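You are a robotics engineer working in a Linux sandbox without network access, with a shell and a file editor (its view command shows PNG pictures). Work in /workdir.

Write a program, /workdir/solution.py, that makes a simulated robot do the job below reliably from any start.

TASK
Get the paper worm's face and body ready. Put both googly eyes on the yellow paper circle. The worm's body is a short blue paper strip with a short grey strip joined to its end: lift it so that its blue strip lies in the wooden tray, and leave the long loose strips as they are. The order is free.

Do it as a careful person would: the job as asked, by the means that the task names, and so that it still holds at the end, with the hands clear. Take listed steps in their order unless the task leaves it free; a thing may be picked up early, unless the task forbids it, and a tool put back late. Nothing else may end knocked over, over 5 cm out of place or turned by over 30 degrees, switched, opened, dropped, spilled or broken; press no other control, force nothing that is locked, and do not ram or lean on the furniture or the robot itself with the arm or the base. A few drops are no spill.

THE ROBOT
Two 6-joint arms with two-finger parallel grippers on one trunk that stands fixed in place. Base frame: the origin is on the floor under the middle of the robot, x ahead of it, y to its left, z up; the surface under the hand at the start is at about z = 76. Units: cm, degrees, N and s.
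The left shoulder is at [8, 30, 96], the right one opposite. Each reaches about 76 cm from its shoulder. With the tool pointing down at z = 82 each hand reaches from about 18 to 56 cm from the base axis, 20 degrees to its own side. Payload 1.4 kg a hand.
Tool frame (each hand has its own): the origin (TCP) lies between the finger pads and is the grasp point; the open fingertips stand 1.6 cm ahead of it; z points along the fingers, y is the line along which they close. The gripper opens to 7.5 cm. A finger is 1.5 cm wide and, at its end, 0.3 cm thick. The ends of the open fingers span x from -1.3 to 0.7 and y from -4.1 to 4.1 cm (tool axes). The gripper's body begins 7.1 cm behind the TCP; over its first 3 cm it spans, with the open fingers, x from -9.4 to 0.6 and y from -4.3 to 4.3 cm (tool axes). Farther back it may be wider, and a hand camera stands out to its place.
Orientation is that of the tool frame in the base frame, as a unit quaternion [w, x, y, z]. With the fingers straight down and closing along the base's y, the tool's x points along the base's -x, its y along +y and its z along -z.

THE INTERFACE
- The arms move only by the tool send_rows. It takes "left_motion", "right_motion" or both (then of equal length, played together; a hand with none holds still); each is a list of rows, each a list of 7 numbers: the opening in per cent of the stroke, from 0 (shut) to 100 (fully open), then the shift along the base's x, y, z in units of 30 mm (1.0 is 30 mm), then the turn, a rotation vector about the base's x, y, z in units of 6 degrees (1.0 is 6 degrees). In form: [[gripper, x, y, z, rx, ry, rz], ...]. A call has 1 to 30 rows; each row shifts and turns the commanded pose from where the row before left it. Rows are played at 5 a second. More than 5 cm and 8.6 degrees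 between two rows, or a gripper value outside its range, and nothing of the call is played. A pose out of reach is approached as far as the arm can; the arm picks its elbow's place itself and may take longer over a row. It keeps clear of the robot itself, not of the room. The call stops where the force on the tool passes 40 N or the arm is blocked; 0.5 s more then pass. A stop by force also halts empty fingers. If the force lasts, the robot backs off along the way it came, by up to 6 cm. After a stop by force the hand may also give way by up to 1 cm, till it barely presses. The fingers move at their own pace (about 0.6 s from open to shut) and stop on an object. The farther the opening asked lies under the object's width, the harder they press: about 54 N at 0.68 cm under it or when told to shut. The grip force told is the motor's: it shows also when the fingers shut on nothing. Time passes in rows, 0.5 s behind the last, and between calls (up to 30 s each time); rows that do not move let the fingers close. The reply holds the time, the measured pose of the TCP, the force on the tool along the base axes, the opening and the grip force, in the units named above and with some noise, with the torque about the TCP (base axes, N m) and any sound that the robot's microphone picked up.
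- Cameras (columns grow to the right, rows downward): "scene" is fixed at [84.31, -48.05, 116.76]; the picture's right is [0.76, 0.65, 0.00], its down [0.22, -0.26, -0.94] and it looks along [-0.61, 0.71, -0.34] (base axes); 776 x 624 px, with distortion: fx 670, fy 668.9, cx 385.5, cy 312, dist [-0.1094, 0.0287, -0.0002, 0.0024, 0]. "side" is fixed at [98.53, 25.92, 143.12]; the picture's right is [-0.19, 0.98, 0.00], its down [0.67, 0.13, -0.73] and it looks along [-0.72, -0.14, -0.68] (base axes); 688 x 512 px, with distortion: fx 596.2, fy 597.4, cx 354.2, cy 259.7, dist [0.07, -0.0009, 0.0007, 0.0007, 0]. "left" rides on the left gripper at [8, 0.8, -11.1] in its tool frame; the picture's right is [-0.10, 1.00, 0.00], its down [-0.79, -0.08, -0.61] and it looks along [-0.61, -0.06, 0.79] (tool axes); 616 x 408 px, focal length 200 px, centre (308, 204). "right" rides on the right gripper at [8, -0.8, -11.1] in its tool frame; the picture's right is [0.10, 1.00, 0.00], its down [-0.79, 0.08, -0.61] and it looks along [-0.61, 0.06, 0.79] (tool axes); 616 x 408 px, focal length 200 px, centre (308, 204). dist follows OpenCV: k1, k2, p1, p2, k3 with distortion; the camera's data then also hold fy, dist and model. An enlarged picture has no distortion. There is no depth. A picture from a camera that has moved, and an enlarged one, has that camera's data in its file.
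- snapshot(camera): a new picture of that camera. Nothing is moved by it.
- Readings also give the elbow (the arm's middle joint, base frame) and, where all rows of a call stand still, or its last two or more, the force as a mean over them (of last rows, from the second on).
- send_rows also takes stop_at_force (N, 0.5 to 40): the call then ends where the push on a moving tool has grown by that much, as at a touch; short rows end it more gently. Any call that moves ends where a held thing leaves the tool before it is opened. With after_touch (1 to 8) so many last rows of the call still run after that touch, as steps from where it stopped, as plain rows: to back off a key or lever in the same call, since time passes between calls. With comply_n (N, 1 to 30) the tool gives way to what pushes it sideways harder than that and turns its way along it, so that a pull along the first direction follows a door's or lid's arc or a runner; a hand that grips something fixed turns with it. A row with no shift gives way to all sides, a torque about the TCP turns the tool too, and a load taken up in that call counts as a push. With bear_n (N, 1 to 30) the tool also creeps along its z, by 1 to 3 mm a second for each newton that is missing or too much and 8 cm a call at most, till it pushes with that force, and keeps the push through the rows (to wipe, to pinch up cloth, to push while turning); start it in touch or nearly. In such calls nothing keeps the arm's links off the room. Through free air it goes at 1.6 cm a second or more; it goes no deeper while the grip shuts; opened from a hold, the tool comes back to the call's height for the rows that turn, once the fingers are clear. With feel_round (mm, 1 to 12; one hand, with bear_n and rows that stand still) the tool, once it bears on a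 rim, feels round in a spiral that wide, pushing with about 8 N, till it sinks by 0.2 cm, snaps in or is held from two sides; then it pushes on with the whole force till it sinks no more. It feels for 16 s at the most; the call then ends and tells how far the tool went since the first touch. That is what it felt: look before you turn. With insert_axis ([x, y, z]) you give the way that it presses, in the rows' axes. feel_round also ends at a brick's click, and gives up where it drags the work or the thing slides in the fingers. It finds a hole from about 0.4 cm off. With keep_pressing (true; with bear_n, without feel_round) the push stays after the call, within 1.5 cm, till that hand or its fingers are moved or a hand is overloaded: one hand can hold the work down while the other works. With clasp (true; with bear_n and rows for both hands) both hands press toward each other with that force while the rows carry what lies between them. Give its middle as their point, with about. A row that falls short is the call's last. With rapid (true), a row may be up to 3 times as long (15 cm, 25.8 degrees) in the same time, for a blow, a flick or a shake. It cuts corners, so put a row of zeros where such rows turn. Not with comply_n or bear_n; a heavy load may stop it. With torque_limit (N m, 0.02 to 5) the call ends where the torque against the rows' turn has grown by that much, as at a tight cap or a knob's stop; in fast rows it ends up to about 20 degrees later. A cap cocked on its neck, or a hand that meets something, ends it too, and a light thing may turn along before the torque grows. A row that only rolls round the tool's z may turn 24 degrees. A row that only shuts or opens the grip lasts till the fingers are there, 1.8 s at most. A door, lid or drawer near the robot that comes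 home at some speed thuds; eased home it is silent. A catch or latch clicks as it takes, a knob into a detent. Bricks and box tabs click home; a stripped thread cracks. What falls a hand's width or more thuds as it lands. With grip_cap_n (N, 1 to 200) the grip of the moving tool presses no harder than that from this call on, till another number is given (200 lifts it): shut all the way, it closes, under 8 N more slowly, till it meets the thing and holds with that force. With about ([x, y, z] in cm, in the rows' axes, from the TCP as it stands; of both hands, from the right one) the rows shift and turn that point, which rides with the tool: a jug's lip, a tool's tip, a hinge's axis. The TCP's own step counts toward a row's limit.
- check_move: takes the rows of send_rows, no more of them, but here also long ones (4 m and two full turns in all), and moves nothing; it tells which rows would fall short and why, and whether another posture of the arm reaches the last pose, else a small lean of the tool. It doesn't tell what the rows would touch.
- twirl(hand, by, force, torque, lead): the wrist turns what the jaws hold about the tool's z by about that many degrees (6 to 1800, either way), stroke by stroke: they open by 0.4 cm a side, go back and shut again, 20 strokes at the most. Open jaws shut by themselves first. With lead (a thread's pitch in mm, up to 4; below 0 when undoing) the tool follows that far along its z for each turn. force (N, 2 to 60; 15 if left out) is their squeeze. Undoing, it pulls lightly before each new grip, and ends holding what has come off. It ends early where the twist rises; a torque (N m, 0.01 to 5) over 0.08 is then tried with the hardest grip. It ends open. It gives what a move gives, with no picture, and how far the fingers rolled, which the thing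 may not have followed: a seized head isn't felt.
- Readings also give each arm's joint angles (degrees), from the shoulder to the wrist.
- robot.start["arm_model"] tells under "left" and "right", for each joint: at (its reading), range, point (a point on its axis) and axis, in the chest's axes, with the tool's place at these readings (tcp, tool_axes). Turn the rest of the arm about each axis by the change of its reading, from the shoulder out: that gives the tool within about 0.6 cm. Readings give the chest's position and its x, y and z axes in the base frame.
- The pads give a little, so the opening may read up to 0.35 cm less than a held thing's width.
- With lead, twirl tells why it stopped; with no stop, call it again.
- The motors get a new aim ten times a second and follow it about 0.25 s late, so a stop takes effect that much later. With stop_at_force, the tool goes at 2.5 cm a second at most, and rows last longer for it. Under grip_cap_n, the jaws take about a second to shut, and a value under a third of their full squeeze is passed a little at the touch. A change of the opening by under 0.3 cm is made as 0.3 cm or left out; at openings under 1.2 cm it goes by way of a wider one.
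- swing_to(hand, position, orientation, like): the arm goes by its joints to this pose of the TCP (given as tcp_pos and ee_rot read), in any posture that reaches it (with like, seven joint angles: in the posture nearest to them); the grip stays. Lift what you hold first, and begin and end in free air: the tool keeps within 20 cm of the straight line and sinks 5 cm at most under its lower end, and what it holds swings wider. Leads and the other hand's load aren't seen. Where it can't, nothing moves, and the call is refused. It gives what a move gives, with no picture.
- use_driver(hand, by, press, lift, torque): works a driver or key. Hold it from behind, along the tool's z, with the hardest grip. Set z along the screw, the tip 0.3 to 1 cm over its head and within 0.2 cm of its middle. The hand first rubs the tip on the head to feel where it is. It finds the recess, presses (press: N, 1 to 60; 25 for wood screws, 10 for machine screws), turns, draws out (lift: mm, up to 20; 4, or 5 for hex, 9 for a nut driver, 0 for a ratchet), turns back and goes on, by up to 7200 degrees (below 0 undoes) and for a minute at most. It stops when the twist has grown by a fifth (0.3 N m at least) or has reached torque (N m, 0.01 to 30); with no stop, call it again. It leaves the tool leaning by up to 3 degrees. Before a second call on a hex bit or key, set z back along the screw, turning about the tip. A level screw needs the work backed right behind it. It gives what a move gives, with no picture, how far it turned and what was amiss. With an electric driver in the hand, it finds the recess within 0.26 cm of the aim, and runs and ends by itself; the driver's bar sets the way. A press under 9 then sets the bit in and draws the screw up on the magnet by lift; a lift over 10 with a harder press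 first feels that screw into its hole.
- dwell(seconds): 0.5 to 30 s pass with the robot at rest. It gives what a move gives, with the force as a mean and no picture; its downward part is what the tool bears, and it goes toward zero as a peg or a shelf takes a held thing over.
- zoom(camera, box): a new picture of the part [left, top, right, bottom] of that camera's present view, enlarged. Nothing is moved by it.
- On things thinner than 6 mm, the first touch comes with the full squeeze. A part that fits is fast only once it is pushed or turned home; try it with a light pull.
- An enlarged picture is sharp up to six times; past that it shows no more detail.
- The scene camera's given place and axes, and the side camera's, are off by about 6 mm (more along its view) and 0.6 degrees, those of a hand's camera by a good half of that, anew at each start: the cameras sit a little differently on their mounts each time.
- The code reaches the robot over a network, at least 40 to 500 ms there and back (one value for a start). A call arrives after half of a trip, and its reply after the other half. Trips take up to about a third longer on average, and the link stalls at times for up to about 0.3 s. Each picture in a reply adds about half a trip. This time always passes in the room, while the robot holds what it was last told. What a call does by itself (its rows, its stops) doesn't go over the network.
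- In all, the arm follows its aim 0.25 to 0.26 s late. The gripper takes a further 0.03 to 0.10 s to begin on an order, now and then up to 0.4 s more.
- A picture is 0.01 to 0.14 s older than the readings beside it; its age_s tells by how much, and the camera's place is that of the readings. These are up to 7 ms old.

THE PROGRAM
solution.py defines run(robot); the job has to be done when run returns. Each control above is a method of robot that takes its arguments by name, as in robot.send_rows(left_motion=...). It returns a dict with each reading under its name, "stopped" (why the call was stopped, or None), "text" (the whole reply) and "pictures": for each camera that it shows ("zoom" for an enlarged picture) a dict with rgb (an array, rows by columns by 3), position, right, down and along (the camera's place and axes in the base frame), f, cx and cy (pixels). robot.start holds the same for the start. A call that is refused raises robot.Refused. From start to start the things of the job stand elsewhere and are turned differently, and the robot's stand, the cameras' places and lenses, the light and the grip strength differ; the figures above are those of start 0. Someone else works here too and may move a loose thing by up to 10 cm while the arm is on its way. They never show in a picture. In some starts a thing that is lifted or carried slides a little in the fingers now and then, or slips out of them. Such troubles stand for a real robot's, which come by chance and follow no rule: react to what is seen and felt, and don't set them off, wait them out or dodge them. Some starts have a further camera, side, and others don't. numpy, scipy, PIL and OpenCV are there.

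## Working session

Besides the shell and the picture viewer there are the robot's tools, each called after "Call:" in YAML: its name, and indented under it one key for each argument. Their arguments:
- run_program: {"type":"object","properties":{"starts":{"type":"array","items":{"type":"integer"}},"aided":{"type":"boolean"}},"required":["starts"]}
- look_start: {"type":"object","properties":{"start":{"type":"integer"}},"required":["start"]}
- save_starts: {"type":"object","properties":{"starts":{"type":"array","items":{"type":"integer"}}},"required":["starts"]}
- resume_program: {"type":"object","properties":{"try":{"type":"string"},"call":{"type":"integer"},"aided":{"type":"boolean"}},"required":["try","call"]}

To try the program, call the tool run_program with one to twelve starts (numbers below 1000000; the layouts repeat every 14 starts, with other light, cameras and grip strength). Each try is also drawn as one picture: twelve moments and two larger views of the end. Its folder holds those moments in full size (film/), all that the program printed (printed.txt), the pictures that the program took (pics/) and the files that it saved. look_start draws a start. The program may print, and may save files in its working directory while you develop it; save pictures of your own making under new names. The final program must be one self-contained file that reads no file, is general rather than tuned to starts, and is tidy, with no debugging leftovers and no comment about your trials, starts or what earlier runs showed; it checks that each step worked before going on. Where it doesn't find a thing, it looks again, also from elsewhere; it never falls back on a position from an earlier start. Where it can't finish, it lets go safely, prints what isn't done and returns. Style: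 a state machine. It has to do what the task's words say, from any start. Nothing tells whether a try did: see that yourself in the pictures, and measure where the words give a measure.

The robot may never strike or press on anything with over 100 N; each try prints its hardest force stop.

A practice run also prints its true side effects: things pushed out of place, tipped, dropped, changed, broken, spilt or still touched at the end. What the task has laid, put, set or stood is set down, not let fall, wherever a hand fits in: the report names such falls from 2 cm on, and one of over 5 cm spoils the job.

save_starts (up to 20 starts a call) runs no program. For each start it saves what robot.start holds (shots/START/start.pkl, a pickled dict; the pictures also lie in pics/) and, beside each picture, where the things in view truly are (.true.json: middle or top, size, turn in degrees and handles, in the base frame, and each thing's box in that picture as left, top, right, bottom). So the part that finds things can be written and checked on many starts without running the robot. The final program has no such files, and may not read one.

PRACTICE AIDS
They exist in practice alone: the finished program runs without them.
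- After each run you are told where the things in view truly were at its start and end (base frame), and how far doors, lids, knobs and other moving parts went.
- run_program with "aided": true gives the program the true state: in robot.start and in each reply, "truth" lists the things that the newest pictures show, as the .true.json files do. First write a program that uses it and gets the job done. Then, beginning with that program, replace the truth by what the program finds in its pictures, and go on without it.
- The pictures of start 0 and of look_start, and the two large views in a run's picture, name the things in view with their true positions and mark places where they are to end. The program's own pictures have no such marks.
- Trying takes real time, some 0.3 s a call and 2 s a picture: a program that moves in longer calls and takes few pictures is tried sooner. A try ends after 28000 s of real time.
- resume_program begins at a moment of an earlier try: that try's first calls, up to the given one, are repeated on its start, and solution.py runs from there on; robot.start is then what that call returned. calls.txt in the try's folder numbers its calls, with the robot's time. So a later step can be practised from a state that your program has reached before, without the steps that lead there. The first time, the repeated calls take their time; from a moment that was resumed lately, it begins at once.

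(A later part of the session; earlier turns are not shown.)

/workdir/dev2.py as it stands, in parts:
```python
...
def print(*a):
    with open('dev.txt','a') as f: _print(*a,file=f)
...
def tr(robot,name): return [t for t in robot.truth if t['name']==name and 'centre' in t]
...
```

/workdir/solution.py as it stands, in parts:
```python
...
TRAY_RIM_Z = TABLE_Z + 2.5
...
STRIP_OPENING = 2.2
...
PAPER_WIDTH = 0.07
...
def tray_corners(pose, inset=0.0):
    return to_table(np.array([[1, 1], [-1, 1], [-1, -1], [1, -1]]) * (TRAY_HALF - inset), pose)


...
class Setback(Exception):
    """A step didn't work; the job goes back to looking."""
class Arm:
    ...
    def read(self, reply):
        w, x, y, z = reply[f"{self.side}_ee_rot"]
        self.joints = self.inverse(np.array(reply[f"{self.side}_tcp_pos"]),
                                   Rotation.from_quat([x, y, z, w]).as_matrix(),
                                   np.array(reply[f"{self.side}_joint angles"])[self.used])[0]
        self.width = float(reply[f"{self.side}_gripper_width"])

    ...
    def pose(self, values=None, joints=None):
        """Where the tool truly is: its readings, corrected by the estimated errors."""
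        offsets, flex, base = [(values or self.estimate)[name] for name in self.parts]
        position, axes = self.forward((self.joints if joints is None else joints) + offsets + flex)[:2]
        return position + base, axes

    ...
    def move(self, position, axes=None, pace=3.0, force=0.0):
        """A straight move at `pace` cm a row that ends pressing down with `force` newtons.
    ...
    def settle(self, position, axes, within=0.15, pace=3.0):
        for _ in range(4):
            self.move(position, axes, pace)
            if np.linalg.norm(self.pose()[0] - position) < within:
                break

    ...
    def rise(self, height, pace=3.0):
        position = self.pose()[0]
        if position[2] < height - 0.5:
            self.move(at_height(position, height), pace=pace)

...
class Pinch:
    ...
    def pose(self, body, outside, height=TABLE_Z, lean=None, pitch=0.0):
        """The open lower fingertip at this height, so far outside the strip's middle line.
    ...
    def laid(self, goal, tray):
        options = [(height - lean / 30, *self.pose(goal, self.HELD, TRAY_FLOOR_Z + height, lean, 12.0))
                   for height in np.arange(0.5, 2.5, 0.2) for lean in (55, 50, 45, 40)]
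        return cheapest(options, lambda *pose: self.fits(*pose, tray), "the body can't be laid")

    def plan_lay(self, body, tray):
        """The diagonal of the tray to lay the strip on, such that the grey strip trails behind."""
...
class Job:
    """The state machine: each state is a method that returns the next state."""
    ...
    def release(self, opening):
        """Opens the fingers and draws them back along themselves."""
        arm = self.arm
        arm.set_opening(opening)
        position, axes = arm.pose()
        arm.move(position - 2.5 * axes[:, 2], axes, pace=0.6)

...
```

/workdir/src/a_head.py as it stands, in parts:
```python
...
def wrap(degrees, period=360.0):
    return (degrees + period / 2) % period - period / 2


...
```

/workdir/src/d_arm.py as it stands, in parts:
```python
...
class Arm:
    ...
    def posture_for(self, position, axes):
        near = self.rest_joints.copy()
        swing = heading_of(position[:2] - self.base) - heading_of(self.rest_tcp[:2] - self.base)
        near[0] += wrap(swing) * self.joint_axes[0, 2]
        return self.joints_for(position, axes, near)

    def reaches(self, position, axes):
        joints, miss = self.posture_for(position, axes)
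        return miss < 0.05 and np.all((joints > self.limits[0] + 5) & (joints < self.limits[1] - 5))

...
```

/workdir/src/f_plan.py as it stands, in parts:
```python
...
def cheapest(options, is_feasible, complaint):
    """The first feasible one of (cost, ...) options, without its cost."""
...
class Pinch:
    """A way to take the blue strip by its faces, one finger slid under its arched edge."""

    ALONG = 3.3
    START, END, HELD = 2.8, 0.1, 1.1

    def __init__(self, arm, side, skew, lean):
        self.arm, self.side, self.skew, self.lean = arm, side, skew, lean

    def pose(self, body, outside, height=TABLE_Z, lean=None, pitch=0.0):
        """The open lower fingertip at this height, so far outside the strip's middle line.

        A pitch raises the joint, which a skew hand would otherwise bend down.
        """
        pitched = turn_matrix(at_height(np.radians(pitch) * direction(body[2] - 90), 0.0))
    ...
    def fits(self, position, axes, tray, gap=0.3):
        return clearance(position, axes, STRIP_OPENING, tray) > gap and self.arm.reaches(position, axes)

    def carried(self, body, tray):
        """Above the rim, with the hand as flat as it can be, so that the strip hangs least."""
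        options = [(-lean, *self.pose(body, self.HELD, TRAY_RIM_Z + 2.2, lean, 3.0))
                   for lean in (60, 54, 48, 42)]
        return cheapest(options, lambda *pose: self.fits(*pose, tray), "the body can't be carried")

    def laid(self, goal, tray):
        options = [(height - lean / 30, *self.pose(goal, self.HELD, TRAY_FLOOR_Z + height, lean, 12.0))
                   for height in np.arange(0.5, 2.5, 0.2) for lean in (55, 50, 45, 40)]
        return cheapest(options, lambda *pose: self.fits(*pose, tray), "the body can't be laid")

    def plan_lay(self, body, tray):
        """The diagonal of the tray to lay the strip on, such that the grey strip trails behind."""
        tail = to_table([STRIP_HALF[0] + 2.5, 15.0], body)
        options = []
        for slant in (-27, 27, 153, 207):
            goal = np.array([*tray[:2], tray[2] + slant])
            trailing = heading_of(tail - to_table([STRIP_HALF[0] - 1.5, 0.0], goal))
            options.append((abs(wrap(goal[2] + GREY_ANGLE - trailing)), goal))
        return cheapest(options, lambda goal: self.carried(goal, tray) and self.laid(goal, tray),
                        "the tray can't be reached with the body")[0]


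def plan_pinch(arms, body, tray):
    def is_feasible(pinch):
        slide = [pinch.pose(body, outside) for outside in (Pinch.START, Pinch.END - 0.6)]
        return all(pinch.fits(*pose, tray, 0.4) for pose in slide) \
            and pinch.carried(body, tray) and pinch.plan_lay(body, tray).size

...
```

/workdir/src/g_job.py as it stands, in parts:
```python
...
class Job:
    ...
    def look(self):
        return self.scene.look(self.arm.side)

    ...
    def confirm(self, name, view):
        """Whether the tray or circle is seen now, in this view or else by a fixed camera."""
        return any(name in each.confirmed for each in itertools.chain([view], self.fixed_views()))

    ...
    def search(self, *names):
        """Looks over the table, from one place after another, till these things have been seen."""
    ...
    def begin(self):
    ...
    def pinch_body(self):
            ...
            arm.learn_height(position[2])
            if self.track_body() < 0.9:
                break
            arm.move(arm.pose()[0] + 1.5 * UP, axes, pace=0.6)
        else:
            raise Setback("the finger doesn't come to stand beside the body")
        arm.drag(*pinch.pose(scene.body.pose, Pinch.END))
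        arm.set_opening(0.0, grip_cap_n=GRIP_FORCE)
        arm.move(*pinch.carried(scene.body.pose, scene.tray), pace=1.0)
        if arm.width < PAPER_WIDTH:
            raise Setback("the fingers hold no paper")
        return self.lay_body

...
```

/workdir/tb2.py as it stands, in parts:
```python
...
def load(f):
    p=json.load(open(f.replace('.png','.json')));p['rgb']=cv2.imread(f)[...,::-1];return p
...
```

View /workdir/v/a.png

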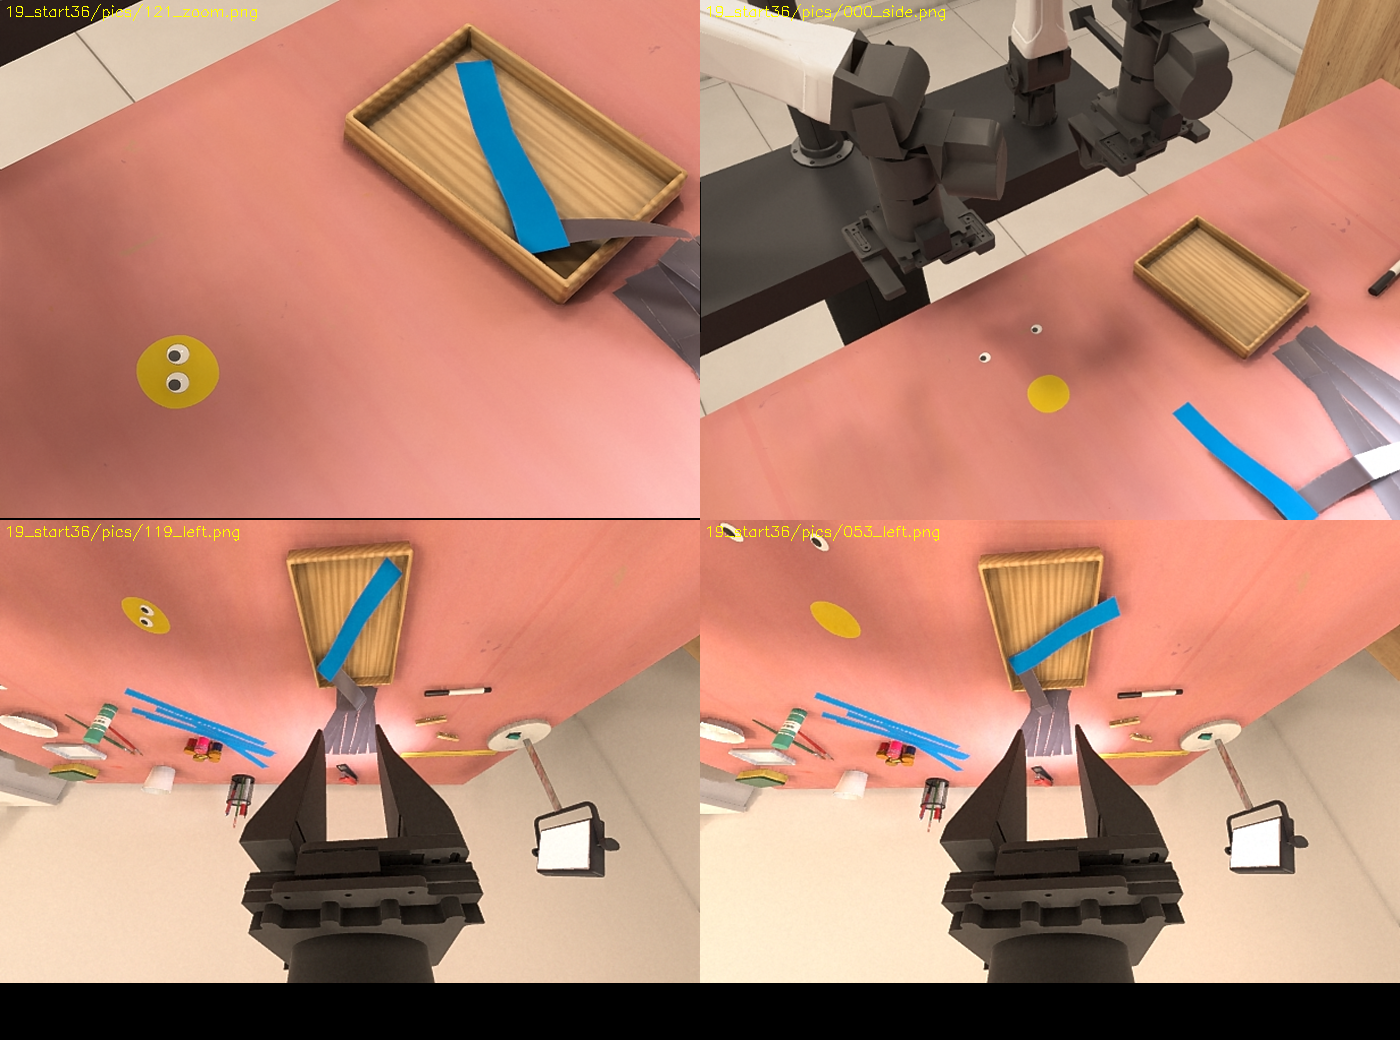

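```bash
cd /workdir && python - <<'EOF'
import pickle,numpy as np,glob
for d in sorted(glob.glob('runs/019_*')+glob.glob('runs/018_*')):
    L=pickle.load(open(d+'/log.pkl','rb'))
    seen=[]  # first and last corners of each loose strip
    T=[L['start'].get('truth',[])]+[v['truth'] for v in L['views']]
    for t in T:
        for x in t:
            if x['name']=='paper strip' and 'own_corners' in x:
                k=np.array(x['own_corners'])
                best=min(seen,key=lambda s:np.abs(s['last']-k).max(),default=None)
                if best is not None and np.abs(best['last']-k).max()<0.6: best['last']=k;best['n']+=1
                else: seen.append(dict(first=k,last=k,n=1))
    print(d,len(seen),[round(float(np.abs(s['first']-s['last']).max()),1) for s in seen])
EOF
python - <<'EOF'
import cv2,numpy as np,glob
d='/workdir/runs/019_start36/pics/'
a=cv2.imread(d+'000_side.png');b=cv2.imread(d+'094_side.png')
c=np.hstack([cv2.resize(x[230:512,400:688],None,fx=2.4,fy=2.4,interpolation=cv2.INTER_CUBIC) for x in (a,b)])
cv2.imwrite('/workdir/v/a.png',c)
EOF
```

```text
runs/018_start19 12 [0.0, 0.0, 0.0, 0.0, 0.0, 0.0, 0.0, 0.0, 0.0, 0.0, 0.0, 0.0]
runs/018_start20 12 [0.0, 0.0, 0.0, 0.3, 0.1, 0.0, 0.0, 0.0, 0.0, 0.0, 0.0, 0.0]
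runs/018_start22 12 [0.0, 0.0, 0.0, 0.2, 0.1, 0.0, 0.0, 0.0, 0.0, 0.0, 0.0, 0.0]
runs/018_start24 13 [0.0, 0.0, 0.0, 0.1, 0.0, 0.0, 0.0, 0.0, 0.0, 0.0, 0.0, 0.0, 0.0]
runs/018_start26 12 [0.0, 0.0, 0.0, 0.0, 0.0, 0.0, 0.0, 0.0, 0.0, 0.0, 0.0, 0.0]
runs/018_start7 13 [0.0, 0.0, 0.0, 0.0, 0.0, 0.2, 0.0, 0.0, 0.0, 0.0, 0.1, 0.0, 0.0]
runs/019_start28 12 [0.0, 0.0, 0.0, 0.0, 0.0, 0.0, 0.0, 0.0, 0.0, 0.0, 0.0, 0.0]
runs/019_start29 12 [0.0, 0.0, 0.0, 0.0, 0.0, 0.0, 0.0, 0.1, 0.0, 0.0, 0.0, 0.0]
runs/019_start30 12 [0.0, 0.0, 0.0, 0.0, 0.0, 0.0, 0.0, 0.0, 0.0, 0.0, 0.0, 0.0]
runs/019_start31 12 [0.0, 0.0, 0.0, 0.0, 0.0, 0.0, 0.0, 0.0, 0.0, 0.0, 0.0, 0.0]
runs/019_start32 12 [0.1, 0.0, 0.0, 0.0, 0.0, 0.0, 0.0, 0.0, 0.0, 0.0, 0.0, 0.0]
runs/019_start33 12 [0.0, 0.0, 0.0, 0.0, 0.0, 0.0, 0.0, 0.0, 0.0, 0.0, 0.0, 0.0]
runs/019_start34 12 [0.0, 0.0, 0.0, 0.1, 0.1, 0.0, 0.0, 0.0, 0.0, 0.0, 0.0, 0.0]
runs/019_start35 13 [0.0, 0.0, 0.0, 0.0, 0.3, 0.0, 0.0, 0.0, 0.0, 0.0, 0.0, 0.0, 0.0]
runs/019_start36 12 [0.1, 0.0, 0.0, 0.2, 0.1, 0.0, 0.0, 0.0, 0.0, 0.0, 0.0, 0.0]
runs/019_start37 12 [0.0, 0.0, 0.0, 0.0, 0.0, 0.0, 0.0, 0.0, 0.0, 0.0, 0.0, 0.0]
runs/019_start38 13 [0.0, 0.0, 0.0, 0.0, 0.0, 0.0, 0.0, 0.0, 0.0, 0.0, 0.0, 0.0, 0.0]
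runs/019_start39 13 [0.0, 0.0, 0.1, 0.0, 0.2, 0.0, 0.0, 0.1, 0.0, 0.0, 0.0, 0.0, 0.0]
```

View /workdir/v/a.png

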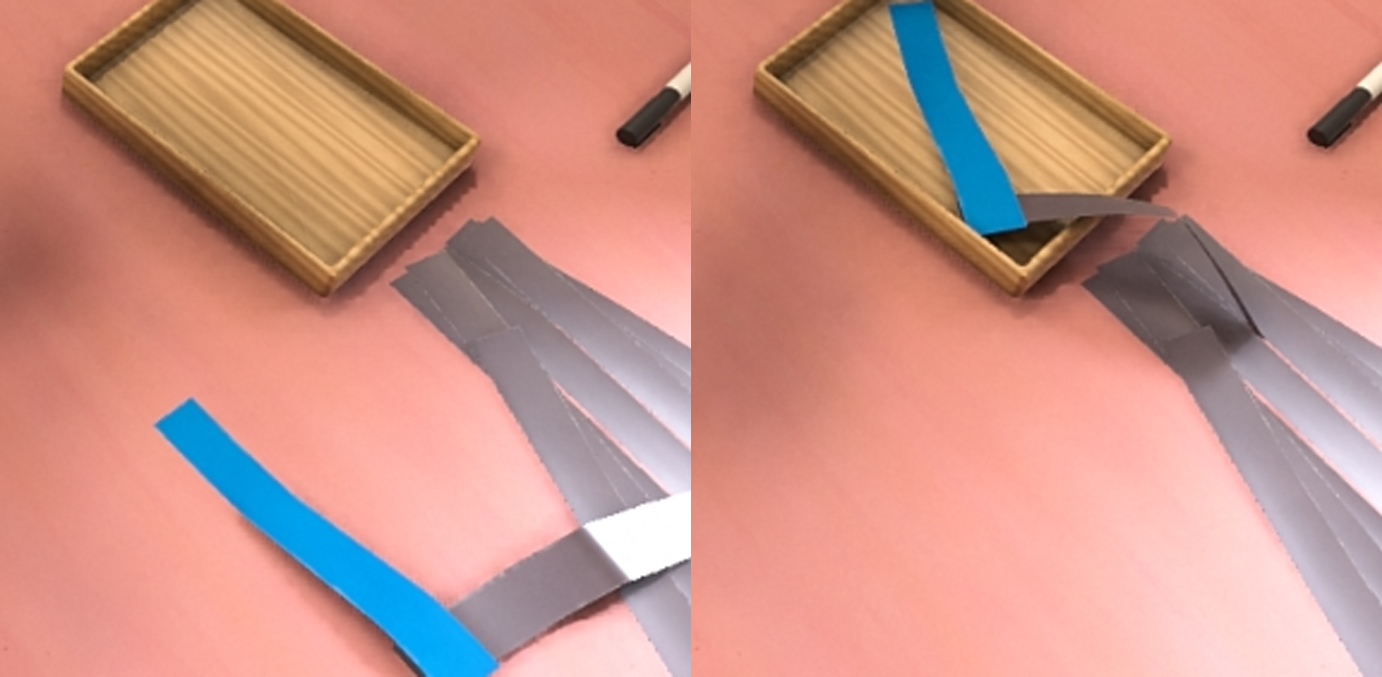

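```bash
cd /workdir && cat > loose.py <<'EOF'
import pickle,numpy as np,glob,sys
for d in sys.argv[1:]:
    L=pickle.load(open(d+'/log.pkl','rb'))
    seen=[]
    T=[(0,L['start'].get('truth',[]))]+[(v['n'],v['truth']) for v in L['views']]
    for n,t in T:
        for x in t:
            if x['name']=='paper strip' and 'own_corners' in x:
                k=np.array(x['own_corners'])
                best=min(seen,key=lambda s:np.abs(s['last']-k).max(),default=None)
                if best is not None and np.abs(best['last']-k).max()<0.6: best['last']=k;best['end']=n
                else: seen.append(dict(first=k,last=k,n=n,end=n))
    o=[]
    for s in seen[12:]+[]:
        pass
    for s in seen:
        for q in seen:
            if q['end']<s['n'] and np.abs(q['last']-s['first']).max()<4 and len(seen)>12 and q['end']<35: o.append((q['end'],s['n'],(s['last']-q['first'])[:,:2].round(1).tolist(),q['first'][:,:2].round().tolist()))
    print(d,len(seen),o)
EOF
python loose.py runs/018_start24 runs/018_start7 runs/019_start35 runs/019_start38 runs/019_start39
```

```text
runs/018_start24 13 [(15, 23, [[-0.3, 1.0], [-0.3, 0.9], [-0.3, 0.9], [-0.3, 0.9]], [[79.0, 38.0], [49.0, 38.0], [49.0, 36.0], [79.0, 36.0]])]
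runs/018_start7 13 [(11, 19, [[-0.2, 0.3], [-0.2, 1.5], [-0.3, 1.4], [-0.3, 0.2]], [[89.0, 28.0], [59.0, 28.0], [59.0, 26.0], [89.0, 26.0]])]
runs/019_start35 13 [(12, 20, [[-0.2, -0.1], [-0.1, 1.6], [-0.2, 1.6], [-0.3, -0.1]], [[89.0, 28.0], [59.0, 28.0], [59.0, 26.0], [89.0, 26.0]])]
runs/019_start38 13 [(15, 23, [[-0.1, 0.6], [-0.1, 0.3], [-0.1, 0.3], [-0.1, 0.5]], [[79.0, 38.0], [49.0, 38.0], [49.0, 36.0], [79.0, 36.0]])]
runs/019_start39 13 [(12, 20, [[-0.2, 0.1], [-0.2, 1.5], [-0.3, 1.5], [-0.3, 0.0]], [[89.0, 38.0], [59.0, 38.0], [59.0, 36.0], [89.0, 36.0]])]
```

```bash
cd /workdir && cat > hook_h.py <<'EOF'

def HOOK(robot,job):
    def show(tag):
        robot.snapshot(camera='scene');a=tr(robot,'folded paper strip')
        robot.snapshot(camera='side');b=tr(robot,'folded paper strip')
        for x in (a if len(a)>=len(b) else b): print(tag,np.array(x['own_corners']).round(1).tolist(),x['centre'],x['lies_open'])
        print('   width',job.arm.width)
    def lay(self):
        scene,arm,pinch=self.scene,self.arm,self.pinch
        body=scene.body.pose
        for h in (5,8,11,14):
            arm.move(*pinch.pose(body,pinch.HELD,TRAY_RIM_Z+h,60,3.0),pace=1.0);show(f'h{h}')
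        goal=pinch.plan_lay(body,scene.tray)
        print('tray',scene.tray,'goal',goal)
        arm.move(*pinch.pose(goal,pinch.HELD,TRAY_RIM_Z+14,60,3.0),pace=1.5);show('over')
        for h in (9,5,2.2):
            arm.move(*pinch.pose(goal,pinch.HELD,TRAY_RIM_Z+h,60,3.0),pace=1.0);show(f'down{h}')
        arm.settle(*pinch.laid(goal, scene.tray), within=0.2, pace=0.6);show('laid')
        self.release(STRIP_OPENING);arm.rise(90);show('end')
        return None
    lay.__name__='lay_body'
    Job.lay_body=lay
EOF
cat src/*.py dev2.py hook_h.py > solution.py
```

```text
(no output)
```

Call:
run_program:
  starts: [36,39]
  aided: true

```text
start 36: the program ran to its end; ended at 78 s after 61 calls; force stops 0; side effects: none; picture: runs/020_start36/film.png
truly, at the start (base frame, cm): googly eye middle [34.0, 12.0, 76.2], turned -90.0 degrees; paper circle middle [43.0, 8.0, 76.0], its own corners [[41.1, 9.9, 76.0], [41.1, 6.1, 76.0], [44.9, 6.1, 76.0], [44.9, 9.9, 76.0]], 100% lying open; googly eye middle [34.0, 4.0, 76.2], turned -90.0 degrees; folded paper strip middle [64.4, 21.8, 76.4], its own corners [[53.7, 19.1, 76.0], [68.9, 21.1, 76.2], [72.1, 24.5, 76.3], [53.6, 21.8, 76.1]], 94% lying open; wooden tray top [42.2, 37.1, 76.5], turned 9.0 degrees; wooden tray middle [42.2, 37.1, 77.2], turned 9.0 degrees; glue cap middle [64.0, -12.0, 83.4], turned -90.0 degrees; glue stick middle [64.0, -12.0, 80.3], turned -90.0 degrees; glue stick knob middle [64.0, -12.0, 76.6], turned to -0.0 degrees (shut 0.0, open 360.0); pen cap middle [54.7, 55.5, 76.6], turned -171.0 degrees
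truly, at the end (base frame, cm): googly eye middle [34.0, 12.0, 76.2], turned -90.0 degrees; paper circle middle [43.0, 8.0, 76.0], its own corners [[41.1, 9.9, 76.0], [41.1, 6.1, 76.0], [44.9, 6.1, 76.0], [44.9, 9.9, 76.0]], 100% lying open; googly eye middle [34.0, 4.0, 76.2], turned -90.0 degrees; folded paper strip middle [43.3, 36.5, 77.1], its own corners [[32.4, 38.3, 76.5], [47.3, 34.1, 76.6], [51.4, 35.8, 78.1], [33.4, 40.9, 76.6]], 96% lying open; wooden tray top [42.2, 37.1, 76.5], turned 9.0 degrees; wooden tray middle [42.2, 37.1, 77.2], turned 9.0 degrees; folded paper strip middle [52.1, 40.2, 77.8], its own corners [[55.2, 47.6, 76.9], [47.1, 34.0, 76.5], [51.2, 35.9, 78.0], [59.2, 48.0, 76.1]], 93% lying open; pen cap middle [54.7, 55.5, 76.6], turned -171.0 degrees; paper strip middle [68.8, 35.9, 76.1], its own corners [[83.7, 34.6, 76.2], [54.4, 39.6, 76.2], [54.0, 36.9, 76.1], [83.2, 32.1, 76.1]], 100% lying open; paper strip middle [69.1, 36.8, 76.1], its own corners [[84.0, 37.8, 76.3], [54.3, 38.1, 76.1], [54.3, 35.5, 76.1], [84.0, 35.6, 76.2]], 100% lying open; paper strip middle [68.6, 43.2, 76.1], its own corners [[83.0, 46.2, 76.1], [53.7, 42.5, 76.1], [54.2, 39.9, 76.3], [83.6, 43.6, 76.0]], 100% lying open; paper strip middle [69.2, 42.2, 76.1], its own corners [[84.0, 43.1, 76.1], [54.3, 43.5, 76.2], [54.3, 41.0, 76.2], [84.1, 40.9, 76.1]], 100% lying open; felt pen middle [53.8, 60.9, 76.6], turned -171.0 degrees; paper strip middle [69.2, 39.6, 76.0], its own corners [[84.1, 40.7, 76.1], [54.3, 40.9, 76.1], [54.3, 38.3, 76.1], [84.0, 38.1, 76.1]], 100% lying open; paper strip middle [68.6, 45.0, 76.1], its own corners [[82.5, 49.8, 76.1], [54.0, 42.7, 76.1], [54.7, 40.2, 76.0], [83.1, 47.2, 76.1]], 100% lying open; peg's sprung half middle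 [64.2, 58.4, 77.1], turned to -0.0 degrees (shut 0.0, open 14.0)
truly, parts that move: glue stick knob turns from 0 (shut) to 360 (open) degrees: -0 at the start, -0 to -0 on the way, -0 at the end; peg's sprung half turns from 0 (shut) to 14 (open) degrees: -0 at the start, -0 to -0 on the way, -0 at the end

start 39: the program ran to its end; ended at 73 s after 53 calls; force stops 0; side effects: none; picture: runs/020_start39/film.png
truly, at the start (base frame, cm): googly eye middle [39.0, 7.0, 76.2], turned -90.0 degrees; paper circle middle [48.0, 3.0, 76.0], its own corners [[46.1, 4.9, 76.0], [46.1, 1.1, 76.0], [49.9, 1.1, 76.0], [49.9, 4.9, 76.0]], 100% lying open; googly eye middle [39.0, -1.0, 76.2], turned -90.0 degrees; folded paper strip middle [69.4, 16.8, 76.4], its own corners [[58.7, 14.1, 76.0], [73.9, 16.1, 76.2], [77.1, 19.5, 76.3], [58.6, 16.8, 76.1]], 94% lying open; wooden tray top [47.0, 20.9, 76.5], turned 101.0 degrees; wooden tray middle [47.0, 20.9, 77.2], turned 101.0 degrees; glue cap middle [69.0, -17.0, 83.4], turned -90.0 degrees; glue stick middle [69.0, -17.0, 80.3], turned -90.0 degrees; glue stick knob middle [69.0, -17.0, 76.6], turned to -0.0 degrees (shut 0.0, open 360.0); pen cap middle [59.6, 50.5, 76.6], turned -171.0 degrees; paper slip middle [61.5, -37.0, 76.0], its own corners [[57.4, -32.0, 76.0], [58.2, -42.5, 76.0], [65.6, -42.0, 76.0], [64.8, -31.5, 76.0]], 100% lying open
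truly, at the end (base frame, cm): googly eye middle [39.0, 7.0, 76.2], turned -90.0 degrees; paper circle middle [48.0, 3.0, 76.0], its own corners [[46.1, 4.9, 76.0], [46.1, 1.1, 76.0], [49.9, 1.1, 76.0], [49.9, 4.9, 76.0]], 100% lying open; googly eye middle [39.0, -1.0, 76.2], turned -90.0 degrees; folded paper strip middle [47.0, 22.2, 77.1], its own corners [[45.4, 11.3, 76.5], [49.3, 26.3, 76.6], [47.6, 30.3, 78.3], [42.8, 12.2, 76.6]], 96% lying open; wooden tray top [47.0, 20.9, 76.5], turned 101.0 degrees; wooden tray middle [47.0, 20.9, 77.2], turned 101.0 degrees; folded paper strip middle [43.3, 31.0, 77.8], its own corners [[35.8, 34.1, 76.9], [49.4, 26.1, 76.5], [47.5, 30.1, 78.1], [35.4, 38.1, 76.2]], 92% lying open; paper strip middle [73.8, 30.9, 76.1], its own corners [[88.7, 29.7, 76.2], [59.4, 34.6, 76.2], [58.9, 31.9, 76.1], [88.2, 27.1, 76.1]], 100% lying open; paper strip middle [74.1, 31.8, 76.1], its own corners [[89.0, 32.9, 76.3], [59.3, 33.1, 76.1], [59.3, 30.5, 76.1], [89.0, 30.7, 76.2]], 100% lying open; pen cap middle [59.6, 50.5, 76.6], turned -171.0 degrees; paper strip middle [74.1, 34.6, 76.0], its own corners [[89.0, 35.7, 76.1], [59.3, 35.9, 76.1], [59.3, 33.3, 76.1], [89.0, 33.1, 76.1]], 100% lying open; paper strip middle [74.1, 37.3, 76.1], its own corners [[89.0, 38.1, 76.1], [59.3, 38.5, 76.2], [59.3, 36.0, 76.2], [89.0, 35.9, 76.1]], 100% lying open; paper strip middle [73.6, 38.2, 76.1], its own corners [[88.0, 41.2, 76.1], [58.7, 37.5, 76.1], [59.1, 34.9, 76.3], [88.6, 38.6, 76.0]], 100% lying open; paper strip middle [73.6, 40.0, 76.1], its own corners [[87.4, 44.8, 76.1], [59.0, 37.7, 76.1], [59.7, 35.2, 76.0], [88.1, 42.2, 76.1]], 100% lying open; paper strip middle [78.8, 28.2, 76.1], its own corners [[93.3, 25.2, 76.1],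 [65.1, 34.1, 76.4], [64.3, 31.2, 76.3], [92.5, 22.4, 76.1]], 100% lying open; felt pen middle [58.8, 55.9, 76.6], turned -171.0 degrees
truly, parts that move: glue stick knob turns from 0 (shut) to 360 (open) degrees: -0 at the start, -0 to -0 on the way, -0 at the end
```

```bash
cd /workdir && for d in runs/020_*; do grep -E '^(h[0-9]|over|down|laid|end|tray|   width)' $d/dev.txt; done; ls runs/020_start36/pics | tr '\n' ' '
```

```text
h5 [[54.8, 22.3, 81.8], [69.2, 21.6, 83.1], [72.3, 25.0, 83.5], [54.9, 24.6, 83.2]] [65.0, 22.7, 84.1] 0.83
h5 [[70.1, 35.9, 78.0], [69.1, 21.4, 83.1], [72.0, 25.1, 83.5], [73.3, 37.5, 76.1]] [70.9, 28.9, 81.7] 0.82
   width 0.17
h8 [[54.7, 22.5, 85.0], [69.1, 21.6, 86.4], [72.2, 25.1, 86.7], [54.8, 24.8, 86.4]] [64.9, 22.8, 87.3] 0.82
h8 [[69.6, 33.3, 78.6], [68.9, 21.4, 86.4], [71.9, 25.1, 86.6], [72.8, 33.8, 76.1]] [70.6, 28.2, 84.0] 0.64
   width 0.17
h11 [[54.4, 22.3, 87.6], [68.8, 21.5, 88.7], [71.7, 25.1, 88.6], [54.6, 24.7, 89.0]] [64.6, 22.8, 89.6] 0.83
h11 [[68.2, 31.7, 79.3], [68.7, 21.3, 88.7], [71.4, 25.1, 88.6], [71.1, 31.9, 76.4]] [69.8, 27.6, 85.3] 0.54
   width 0.17
h14 [[54.0, 22.2, 89.9], [68.5, 21.5, 90.7], [71.4, 25.1, 90.7], [54.2, 24.5, 91.3]] [64.3, 22.7, 91.8] 0.84
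h14 [[68.6, 31.6, 81.2], [68.3, 21.3, 90.7], [71.1, 25.1, 90.7], [71.7, 31.9, 78.6]] [69.7, 27.5, 87.4] 0.56
   width 0.17
tray [ 42.29  37.4  188.83] goal [ 42.29  37.4  341.83]
over [[44.1, 45.5, 85.5], [56.5, 38.7, 90.6], [60.1, 41.5, 91.4], [44.4, 47.2, 87.6]] [52.8, 41.6, 90.1] 0.65
over [[58.6, 49.3, 82.7], [56.3, 38.5, 90.5], [59.8, 41.6, 91.4], [61.6, 48.9, 80.0]] [59.0, 44.5, 88.3] 0.58
   width 0.17
down9 [[35.1, 41.4, 83.8], [47.8, 34.6, 87.0], [51.7, 37.0, 87.5], [35.8, 43.3, 85.7]] [44.2, 37.5, 87.3] 0.76
down9 [[51.5, 44.8, 78.6], [47.6, 34.5, 87.0], [51.4, 37.1, 87.5], [54.6, 44.1, 76.0]] [51.1, 40.1, 84.4] 0.59
   width 0.17
down5 [[37.7, 42.8, 79.5], [50.6, 36.2, 81.8], [54.6, 38.3, 82.4], [38.6, 44.8, 81.2]] [47.0, 39.0, 82.4] 0.8
down5 [[56.4, 49.6, 77.8], [50.3, 36.1, 81.8], [54.4, 38.4, 82.4], [60.0, 50.3, 76.0]] [54.7, 42.5, 81.0] 0.86
   width 0.17
down2.2 [[35.6, 41.6, 77.8], [48.6, 35.2, 79.3], [52.8, 37.0, 79.8], [36.6, 43.7, 79.2]] [45.1, 37.9, 80.2] 0.84
down2.2 [[55.7, 48.9, 77.1], [48.3, 35.1, 79.2], [52.5, 37.1, 79.8], [59.6, 49.7, 76.0]] [53.2, 41.4, 79.0] 0.92
   width 0.17
laid [[33.5, 40.4, 76.5], [47.2, 34.6, 76.7], [51.4, 36.1, 78.0], [34.5, 42.3, 78.3]] [43.5, 36.8, 78.1] 0.79
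laid [[54.8, 47.9, 77.0], [47.0, 34.5, 76.6], [51.1, 36.2, 78.0], [58.8, 48.5, 76.0]] [52.0, 40.4, 77.9] 0.93
   width 0.17
end [[32.4, 38.3, 76.5], [47.3, 34.1, 76.6], [51.4, 35.8, 78.1], [33.4, 40.9, 76.6]] [43.3, 36.5, 77.1] 0.96
end [[55.2, 47.6, 76.9], [47.1, 34.0, 76.5], [51.2, 35.9, 78.0], [59.2, 48.0, 76.1]] [52.1, 40.2, 77.8] 0.93
   width 2.15
h5 [[58.4, 15.5, 82.3], [72.8, 17.7, 81.2], [75.5, 21.5, 81.4], [58.2, 17.9, 83.5]] [68.6, 18.0, 82.9] 0.83
h5 [[71.8, 32.8, 77.4], [72.7, 17.5, 81.1], [75.1, 21.5, 81.4], [74.8, 35.3, 76.1]] [73.5, 25.3, 80.2] 0.88
   width 0.15
h8 [[59.0, 15.5, 86.5], [73.4, 17.5, 86.0], [75.7, 21.5, 85.8], [58.8, 17.9, 87.8]] [69.1, 18.0, 87.5] 0.83
h8 [[71.4, 30.3, 78.4], [73.3, 17.3, 86.0], [75.4, 21.5, 85.8], [74.2, 32.2, 76.2]] [73.6, 24.5, 83.4] 0.74
   width 0.15
h11 [[58.8, 15.5, 88.9], [73.2, 17.5, 88.2], [75.5, 21.5, 87.9], [58.6, 18.0, 90.1]] [68.9, 18.0, 89.7] 0.83
h11 [[71.1, 28.0, 78.9], [73.1, 17.3, 88.2], [75.2, 21.5, 87.9], [74.0, 28.9, 76.1]] [73.3, 23.8, 84.8] 0.58
   width 0.15
h14 [[58.7, 15.5, 91.2], [73.1, 17.5, 90.4], [75.4, 21.5, 90.0], [58.5, 17.9, 92.5]] [68.9, 18.0, 92.0] 0.84
h14 [[71.4, 27.1, 80.3], [73.0, 17.2, 90.4], [75.1, 21.5, 90.0], [74.4, 27.9, 77.7]] [73.3, 23.5, 86.7] 0.53
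   width 0.15
tray [ 46.8   20.94 100.63] goal [46.8  20.94 73.63]
over [[44.1, 13.4, 92.4], [48.3, 27.4, 91.8], [45.6, 31.1, 91.5], [41.8, 14.3, 93.7]] [46.1, 23.7, 93.3] 0.85
over [[38.6, 29.6, 81.9], [48.5, 27.2, 91.8], [45.5, 30.8, 91.5], [39.2, 32.6, 79.1]] [42.8, 29.9, 88.1] 0.52
   width 0.15
down9 [[43.9, 13.5, 86.6], [47.9, 27.6, 86.1], [45.3, 31.4, 86.1], [41.6, 14.4, 87.9]] [45.8, 23.9, 87.6] 0.85
down9 [[36.0, 31.2, 78.4], [48.0, 27.4, 86.1], [45.2, 31.2, 86.1], [35.8, 34.5, 76.0]] [41.7, 30.8, 83.6] 0.7
   width 0.15
down5 [[43.9, 13.3, 83.0], [47.9, 27.4, 82.5], [45.4, 31.3, 82.6], [41.7, 14.2, 84.4]] [45.9, 23.7, 84.1] 0.86
down5 [[34.0, 31.9, 77.7], [48.1, 27.2, 82.4], [45.3, 31.0, 82.6], [33.0, 35.5, 76.0]] [41.2, 30.9, 81.1] 0.86
   width 0.15
down2.2 [[43.8, 13.3, 80.5], [47.9, 27.3, 79.9], [45.4, 31.2, 80.1], [41.5, 14.1, 81.8]] [45.8, 23.6, 81.6] 0.85
down2.2 [[33.3, 32.3, 77.2], [48.0, 27.1, 79.9], [45.3, 30.9, 80.1], [31.9, 36.0, 76.0]] [41.0, 31.0, 79.3] 0.91
   width 0.15
laid [[44.3, 13.4, 76.6], [48.5, 28.1, 77.5], [46.9, 32.0, 79.4], [42.3, 14.0, 78.4]] [46.5, 23.9, 78.5] 0.82
laid [[35.1, 35.7, 77.0], [48.6, 27.8, 77.4], [46.7, 31.7, 79.3], [34.7, 39.7, 76.1]] [42.5, 32.7, 78.5] 0.91
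   width 0.15
end [[45.4, 11.3, 76.5], [49.3, 26.3, 76.6], [47.6, 30.3, 78.3], [42.8, 12.2, 76.6]] [47.0, 22.2, 77.1] 0.96
end [[35.8, 34.1, 76.9], [49.4, 26.1, 76.5], [47.5, 30.1, 78.1], [35.4, 38.1, 76.2]] [43.3, 31.0, 77.8] 0.92
   width 2.17
000_left.json 000_left.png 000_right.json 000_right.png 000_scene.json 000_scene.png 000_side.json 000_side.png 004_left.json 004_left.png 007_left.json 007_left.png 011_left.json 011_left.png 018_left.json 018_left.png 024_left.json 024_left.png 033_scene.json 033_scene.png 034_side.json 034_side.png 036_scene.json 036_scene.png 037_side.json 037_side.png 039_scene.json 039_scene.png 040_side.json 040_side.png 042_scene.json 042_scene.png 043_side.json 043_side.png 046_scene.json 046_scene.png 047_side.json 047_side.png 049_scene.json 049_scene.png 050_side.json 050_side.png 052_scene.json 052_scene.png 053_side.json 053_side.png 055_scene.json 055_scene.png 056_side.json 056_side.png 062_scene.json 062_scene.png 063_side.json 063_side.png 068_scene.json 068_scene.png 069_side.json 069_side.png 070_zoom.json 070_zoom.png 
```

```bash
cd /workdir && python - <<'EOF'
p='src/f_plan.py'
s=open(p).read()
old=s[s.index("    def carried(self, body, tray):"):s.index("    def laid(self, goal, tray):")]
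new='''    def carried(self, body, tray, height):
        """At a height over the rim, the hand as flat as it can be, so that the strip hangs least."""
        options = [(-lean, *self.pose(body, self.HELD, TRAY_RIM_Z + height, lean, 3.0))
                   for lean in (60, 54, 48, 42)]
        return cheapest(options, lambda *pose: self.fits(*pose, tray), "the body can't be carried")

    def can_carry(self, body, tray):
        return all(self.carried(body, tray, height) for height in (self.LOW, self.HIGH))

'''
s=s.replace(old,new)
s=s.replace("    START, END, HELD = 2.8, 0.1, 1.1\n","    START, END, HELD = 2.8, 0.1, 1.1\n    LOW, HIGH = 2.2, 15.0\n")
s=s.replace("lambda goal: self.carried(goal, tray) and self.laid(goal, tray)","lambda goal: self.can_carry(goal, tray) and self.laid(goal, tray)")
s=s.replace("and pinch.carried(body, tray) and pinch","and pinch.can_carry(body, tray) and pinch")
open(p,'w').write(s)
p='src/g_job.py'
s=open(p).read()
old=s[s.index("        arm.move(*pinch.carried(scene.body.pose, scene.tray), pace=1.0)"):s.index("        arm.settle(*pinch.laid(goal")]
new='''        arm.move(*pinch.carried(scene.body.pose, scene.tray, Pinch.LOW), pace=1.0)
        self.check_body_held()
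        return self.lay_body

    def check_body_held(self):
        if self.arm.width < PAPER_WIDTH:
            raise Setback("the fingers hold no paper")

    def lay_body(self):
        """Carries the body with its grey strip hanging clear, and lays it from corner to corner."""
        scene, arm, pinch = self.scene, self.arm, self.pinch
        arm.move(*pinch.carried(scene.body.pose, scene.tray, Pinch.HIGH), pace=1.5)
        for height in (Pinch.HIGH, Pinch.LOW):
            for _ in range(3):
                self.check_body_held()
                tray = scene.tray
                goal = pinch.plan_lay(scene.body.pose, tray)
                arm.move(*pinch.carried(goal, tray, height), pace=1.5)
                self.confirm("tray", self.look())
                if np.abs(tray_corners(scene.tray) - tray_corners(tray)).max() < 0.8:
                    break
        goal[:2] = scene.tray[:2]
        self.check_body_held()
'''
s=s.replace(old,new)
open(p,'w').write(s)
EOF
cat src/*.py dev2.py > solution.py; cat tp.py | head -40; python tp.py 2>&1 | tail -30
```

```text
import sys,pickle,time,glob
exec(''.join(open(f).read() for f in sorted(glob.glob('src/[a-g]_*.py'))))
np.set_printoptions(precision=1,suppress=True,linewidth=200)
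class R: pass
for s in range(14):
    r=R();r.start=pickle.load(open(f'shots/{s}/start.pkl','rb'));J=Job(r);S=J.scene;J.use=lambda a:0;J.begin()
    p=S.body.pose;t0=time.time();o=[]
    try:
        pinch=plan_pinch(J.arms,p,S.tray);a=pinch.arm;goal=pinch.plan_lay(p,S.tray)
        o+=[a.side,pinch.side,pinch.skew,pinch.lean,round(wrap(goal[2])),'leans',[round(np.degrees(np.arccos(-q[1][2,2]))) for q in (pinch.carried(goal,S.tray),pinch.laid(goal,S.tray))],'h %.1f'%((lambda P,A:(P+A@[0,1.4,1.6])[2]-76.5)(*pinch.laid(goal,S.tray))),'slant',round(wrap(goal[2]-S.tray[2],180)),'%.1fs'%(time.time()-t0)];t0=time.time()
        for i in(0,1):
            arm,op,(P,A)=plan_eye(J.arms,S.eyes[i],[S.eyes[1-i]],S.circle,S.tray);o+=['|',arm.side,round(np.degrees(np.arccos(-A[2,2]))),op,round(heading_of(-A[:,0])),'%.1f'%clearance(P,A,op,S.tray),'%.1fs'%(time.time()-t0)];t0=time.time()
        arm,op,ps=plan_press(J.arms,Strip.resting(goal+[1,1,5],S.tray),goal,S.tray);o+=['|',arm.side,op,'%.1fs'%(time.time()-t0)]
        for pts in (at_height(tray_corners(S.tray,-1),78.5),S.body.surroundings(1.0),np.vstack([ring(S.circle,3.7)]+[ring(e,1.5) for e in S.eyes])):
            arm,P,A=plan_look(J.arms,pts,0);o+=['|',arm.side[0],round(P[2]),round(np.degrees(np.arccos(-A[2,2])))]
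        o+=['%.1fs'%(time.time()-t0)]
    except Setback as e: o.append(e)
    print(s,*o)
Traceback (most recent call last):
  File "/workdir/tp.py", line 10, in <module>
    o+=[a.side,pinch.side,pinch.skew,pinch.lean,round(wrap(goal[2])),'leans',[round(np.degrees(np.arccos(-q[1][2,2]))) for q in (pinch.carried(goal,S.tray),pinch.laid(goal,S.tray))],'h %.1f'%((lambda P,A:(P+A@[0,1.4,1.6])[2]-76.5)(*pinch.laid(goal,S.tray))),'slant',round(wrap(goal[2]-S.tray[2],180)),'%.1fs'%(time.time()-t0)];t0=time.time()
                                                                                                                                 ~~~~~~~~~~~~~^^^^^^^^^^^^^
TypeError: Pinch.carried() missing 1 required positional argument: 'height'
```

```bash
cd /workdir && sed -i 's/(pinch.carried(goal,S.tray),/(pinch.carried(p,S.tray,15),pinch.carried(goal,S.tray,15),pinch.carried(goal,S.tray,2.2),/' tp.py && python tp.py 2>&1 | tail -30 | cut -c1-120
cat > res.py <<'EOF'
import sys,re
for d in sys.argv[1:]:
    L=open(d+'/dev.txt').read().splitlines()
    print('==',d,L[-1][:100])
    for l in L:
        if re.search('Setback|Not done|SEARCH|SLIDE|Error',l): print('   ',l[:140])
    for k in('strip','eyes'):
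        m=[l for l in L if re.search('look .*'+k,l)]
        if m: print('   ',m[-1][m[-1].index(k):])
EOF
```

```text
0 left 1 24 65 60 leans [61, 61, 43, 46] h 1.5 slant -27 0.3s | left 0 3.4 -40 6.9 0.3s | left 0 3.4 -100 10.0 0.3s | le
1 left 1 24 65 -30 leans [61, 61, 61, 51] h 0.5 slant -27 0.0s | left 0 3.4 -60 3.6 0.2s | left 0 3.4 -50 2.4 0.2s | lef
2 left 1 40 65 -61 leans [62, 50, 62, 48] h 0.9 slant 27 0.3s | left 0 3.4 -40 1.5 0.2s | left 0 3.4 -50 3.1 0.2s | left
3 left 1 48 65 -60 leans [62, 50, 62, 49] h 0.9 slant 27 0.4s | left 0 3.4 -40 1.3 0.2s | left 0 3.4 -50 3.1 0.2s | left
4 left 1 40 65 -12 leans [62, 62, 62, 53] h 0.5 slant -27 0.1s | left 0 3.4 0 6.0 0.3s | left 0 3.4 -60 1.3 0.3s | left 
5 left 1 24 65 17 leans [61, 61, 61, 46] h 0.7 slant 27 0.1s | left 0 3.4 -40 2.0 0.2s | left 0 3.4 -50 3.0 0.2s | left 
6 left 1 40 65 -25 leans [62, 62, 62, 53] h 0.5 slant -27 0.1s | right 0 3.4 40 12.1 0.8s | left 0 3.4 -40 8.6 0.4s | le
7 left 1 40 65 40 leans [62, 62, 62, 53] h 0.5 slant -27 0.1s | right 0 3.4 40 2.1 0.8s | right 0 3.4 30 6.2 1.1s | left
8 left 1 32 65 36 leans [62, 62, 62, 47] h 0.7 slant 27 0.2s | left 0 3.4 -40 7.3 0.2s | left 0 3.4 -30 6.6 0.2s | left 
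9 left 1 48 65 -57 leans [62, 44, 62, 49] h 0.9 slant 27 0.7s | left 0 2.4 -80 0.6 0.5s | left 0 3.4 -80 1.4 0.2s | left
10 left 1 24 65 68 leans [61, 61, 55, 51] h 0.5 slant -27 0.2s | left 0 3.4 -40 2.1 0.2s | left 0 3.4 -50 3.0 0.2s | lef
11 left 1 40 65 74 leans [62, 62, 62, 58] h 0.9 slant -27 0.2s | left 0 3.4 -40 0.9 0.3s | left 0 3.4 0 5.4 0.8s | left 
12 left 1 32 65 -56 leans [62, 44, 62, 47] h 0.7 slant 27 0.2s | left 0 3.4 -60 3.8 0.2s | left 0 3.4 -50 2.6 0.2s | lef
13 left 1 24 65 -16 leans [61, 61, 61, 46] h 0.7 slant 27 0.1s | left 0 3.4 -110 3.3 0.3s | left 0 3.4 -60 3.6 0.3s | le
```

```bash
cd /workdir && cat > tp2.py <<'EOF'
import sys,pickle,time,glob
exec(''.join(open(f).read() for f in sorted(glob.glob('src/[a-g]_*.py'))))
np.set_printoptions(precision=0,suppress=True,linewidth=200)
class R: pass
for s in range(14):
    r=R();r.start=pickle.load(open(f'shots/{s}/start.pkl','rb'));J=Job(r);S=J.scene;J.use=lambda a:0;J.begin()
    p=S.body.pose
    Pinch.HIGH=2.2
    pinch=plan_pinch(J.arms,p,S.tray);a=pinch.arm;goal=pinch.plan_lay(p,S.tray)
    o=[s,pinch.skew,round(wrap(goal[2]))]
    for h in(2.2,12,15):
        o.append('| h%g'%h)
        for lean in (60,48,36):
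            P,A=pinch.pose(goal,1.1,TRAY_RIM_Z+h,lean,3.0);o.append(int(a.reaches(P,A)))
    P,A=pinch.pose(goal,1.1,TRAY_RIM_Z+15,60,3.0);j,m=a.posture_for(P,A)
    print(*o,j,'%.1f'%m)
print(a.limits)
EOF
python tp2.py
```

```text
0 24 -66 | h2.2 0 0 1 | h12 0 0 0 | h15 0 0 0 [ -3.  70.   2.  90.  50. -62.] 29.4
1 24 -30 | h2.2 1 1 1 | h12 1 1 1 | h15 1 1 1 [ -3.  35.  83.  77.  28. -19.] 0.0
2 24 -61 | h2.2 0 1 1 | h12 0 0 1 | h15 0 0 0 [  3.  43.  73.  89.  45. -56.] 10.8
3 24 -60 | h2.2 0 1 1 | h12 0 0 0 | h15 0 0 0 [  2.  52.  54.  93.  45. -56.] 16.1
4 40 -12 | h2.2 1 1 1 | h12 1 1 1 | h15 1 1 1 [ -5.  26. 102.  16.  38.  33.] 0.0
5 24 -37 | h2.2 1 1 1 | h12 0 1 1 | h15 0 0 1 [ -9.  46.  67.  88.  35. -43.] 5.9
6 40 -25 | h2.2 1 1 1 | h12 1 1 1 | h15 1 1 1 [-11.  42.  70.  57.  27.   9.] 0.0
7 40 40 | h2.2 1 1 1 | h12 1 1 1 | h15 1 1 1 [ 14.  -3. 143. -24.  95.  92.] 0.0
8 24 -18 | h2.2 0 1 1 | h12 0 0 0 | h15 0 0 0 [-27.  66.  22.  88.  36. -36.] 17.4
9 24 -57 | h2.2 0 1 1 | h12 0 0 0 | h15 0 0 0 [ -9.  54.  29.  88.  49. -63.] 33.1
10 24 68 | h2.2 0 1 1 | h12 1 1 1 | h15 1 1 1 [-24. -27. 158. -12.  74.  80.] 0.0
11 40 -52 | h2.2 0 0 1 | h12 0 0 0 | h15 0 0 0 [ -3.  64.  31.  86.  31. -24.] 11.7
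12 24 -56 | h2.2 0 1 1 | h12 0 0 1 | h15 0 0 0 [ -0.  44.  68.  87.  44. -56.] 11.9
13 24 -70 | h2.2 0 1 1 | h12 0 0 0 | h15 0 0 0 [  5.  56.  28.  86.  45. -61.] 31.9
[[-148.  -88.    2.  -88.    2. -118.]
 [ 173.  118.  175.   88.  178.  118.]]
```

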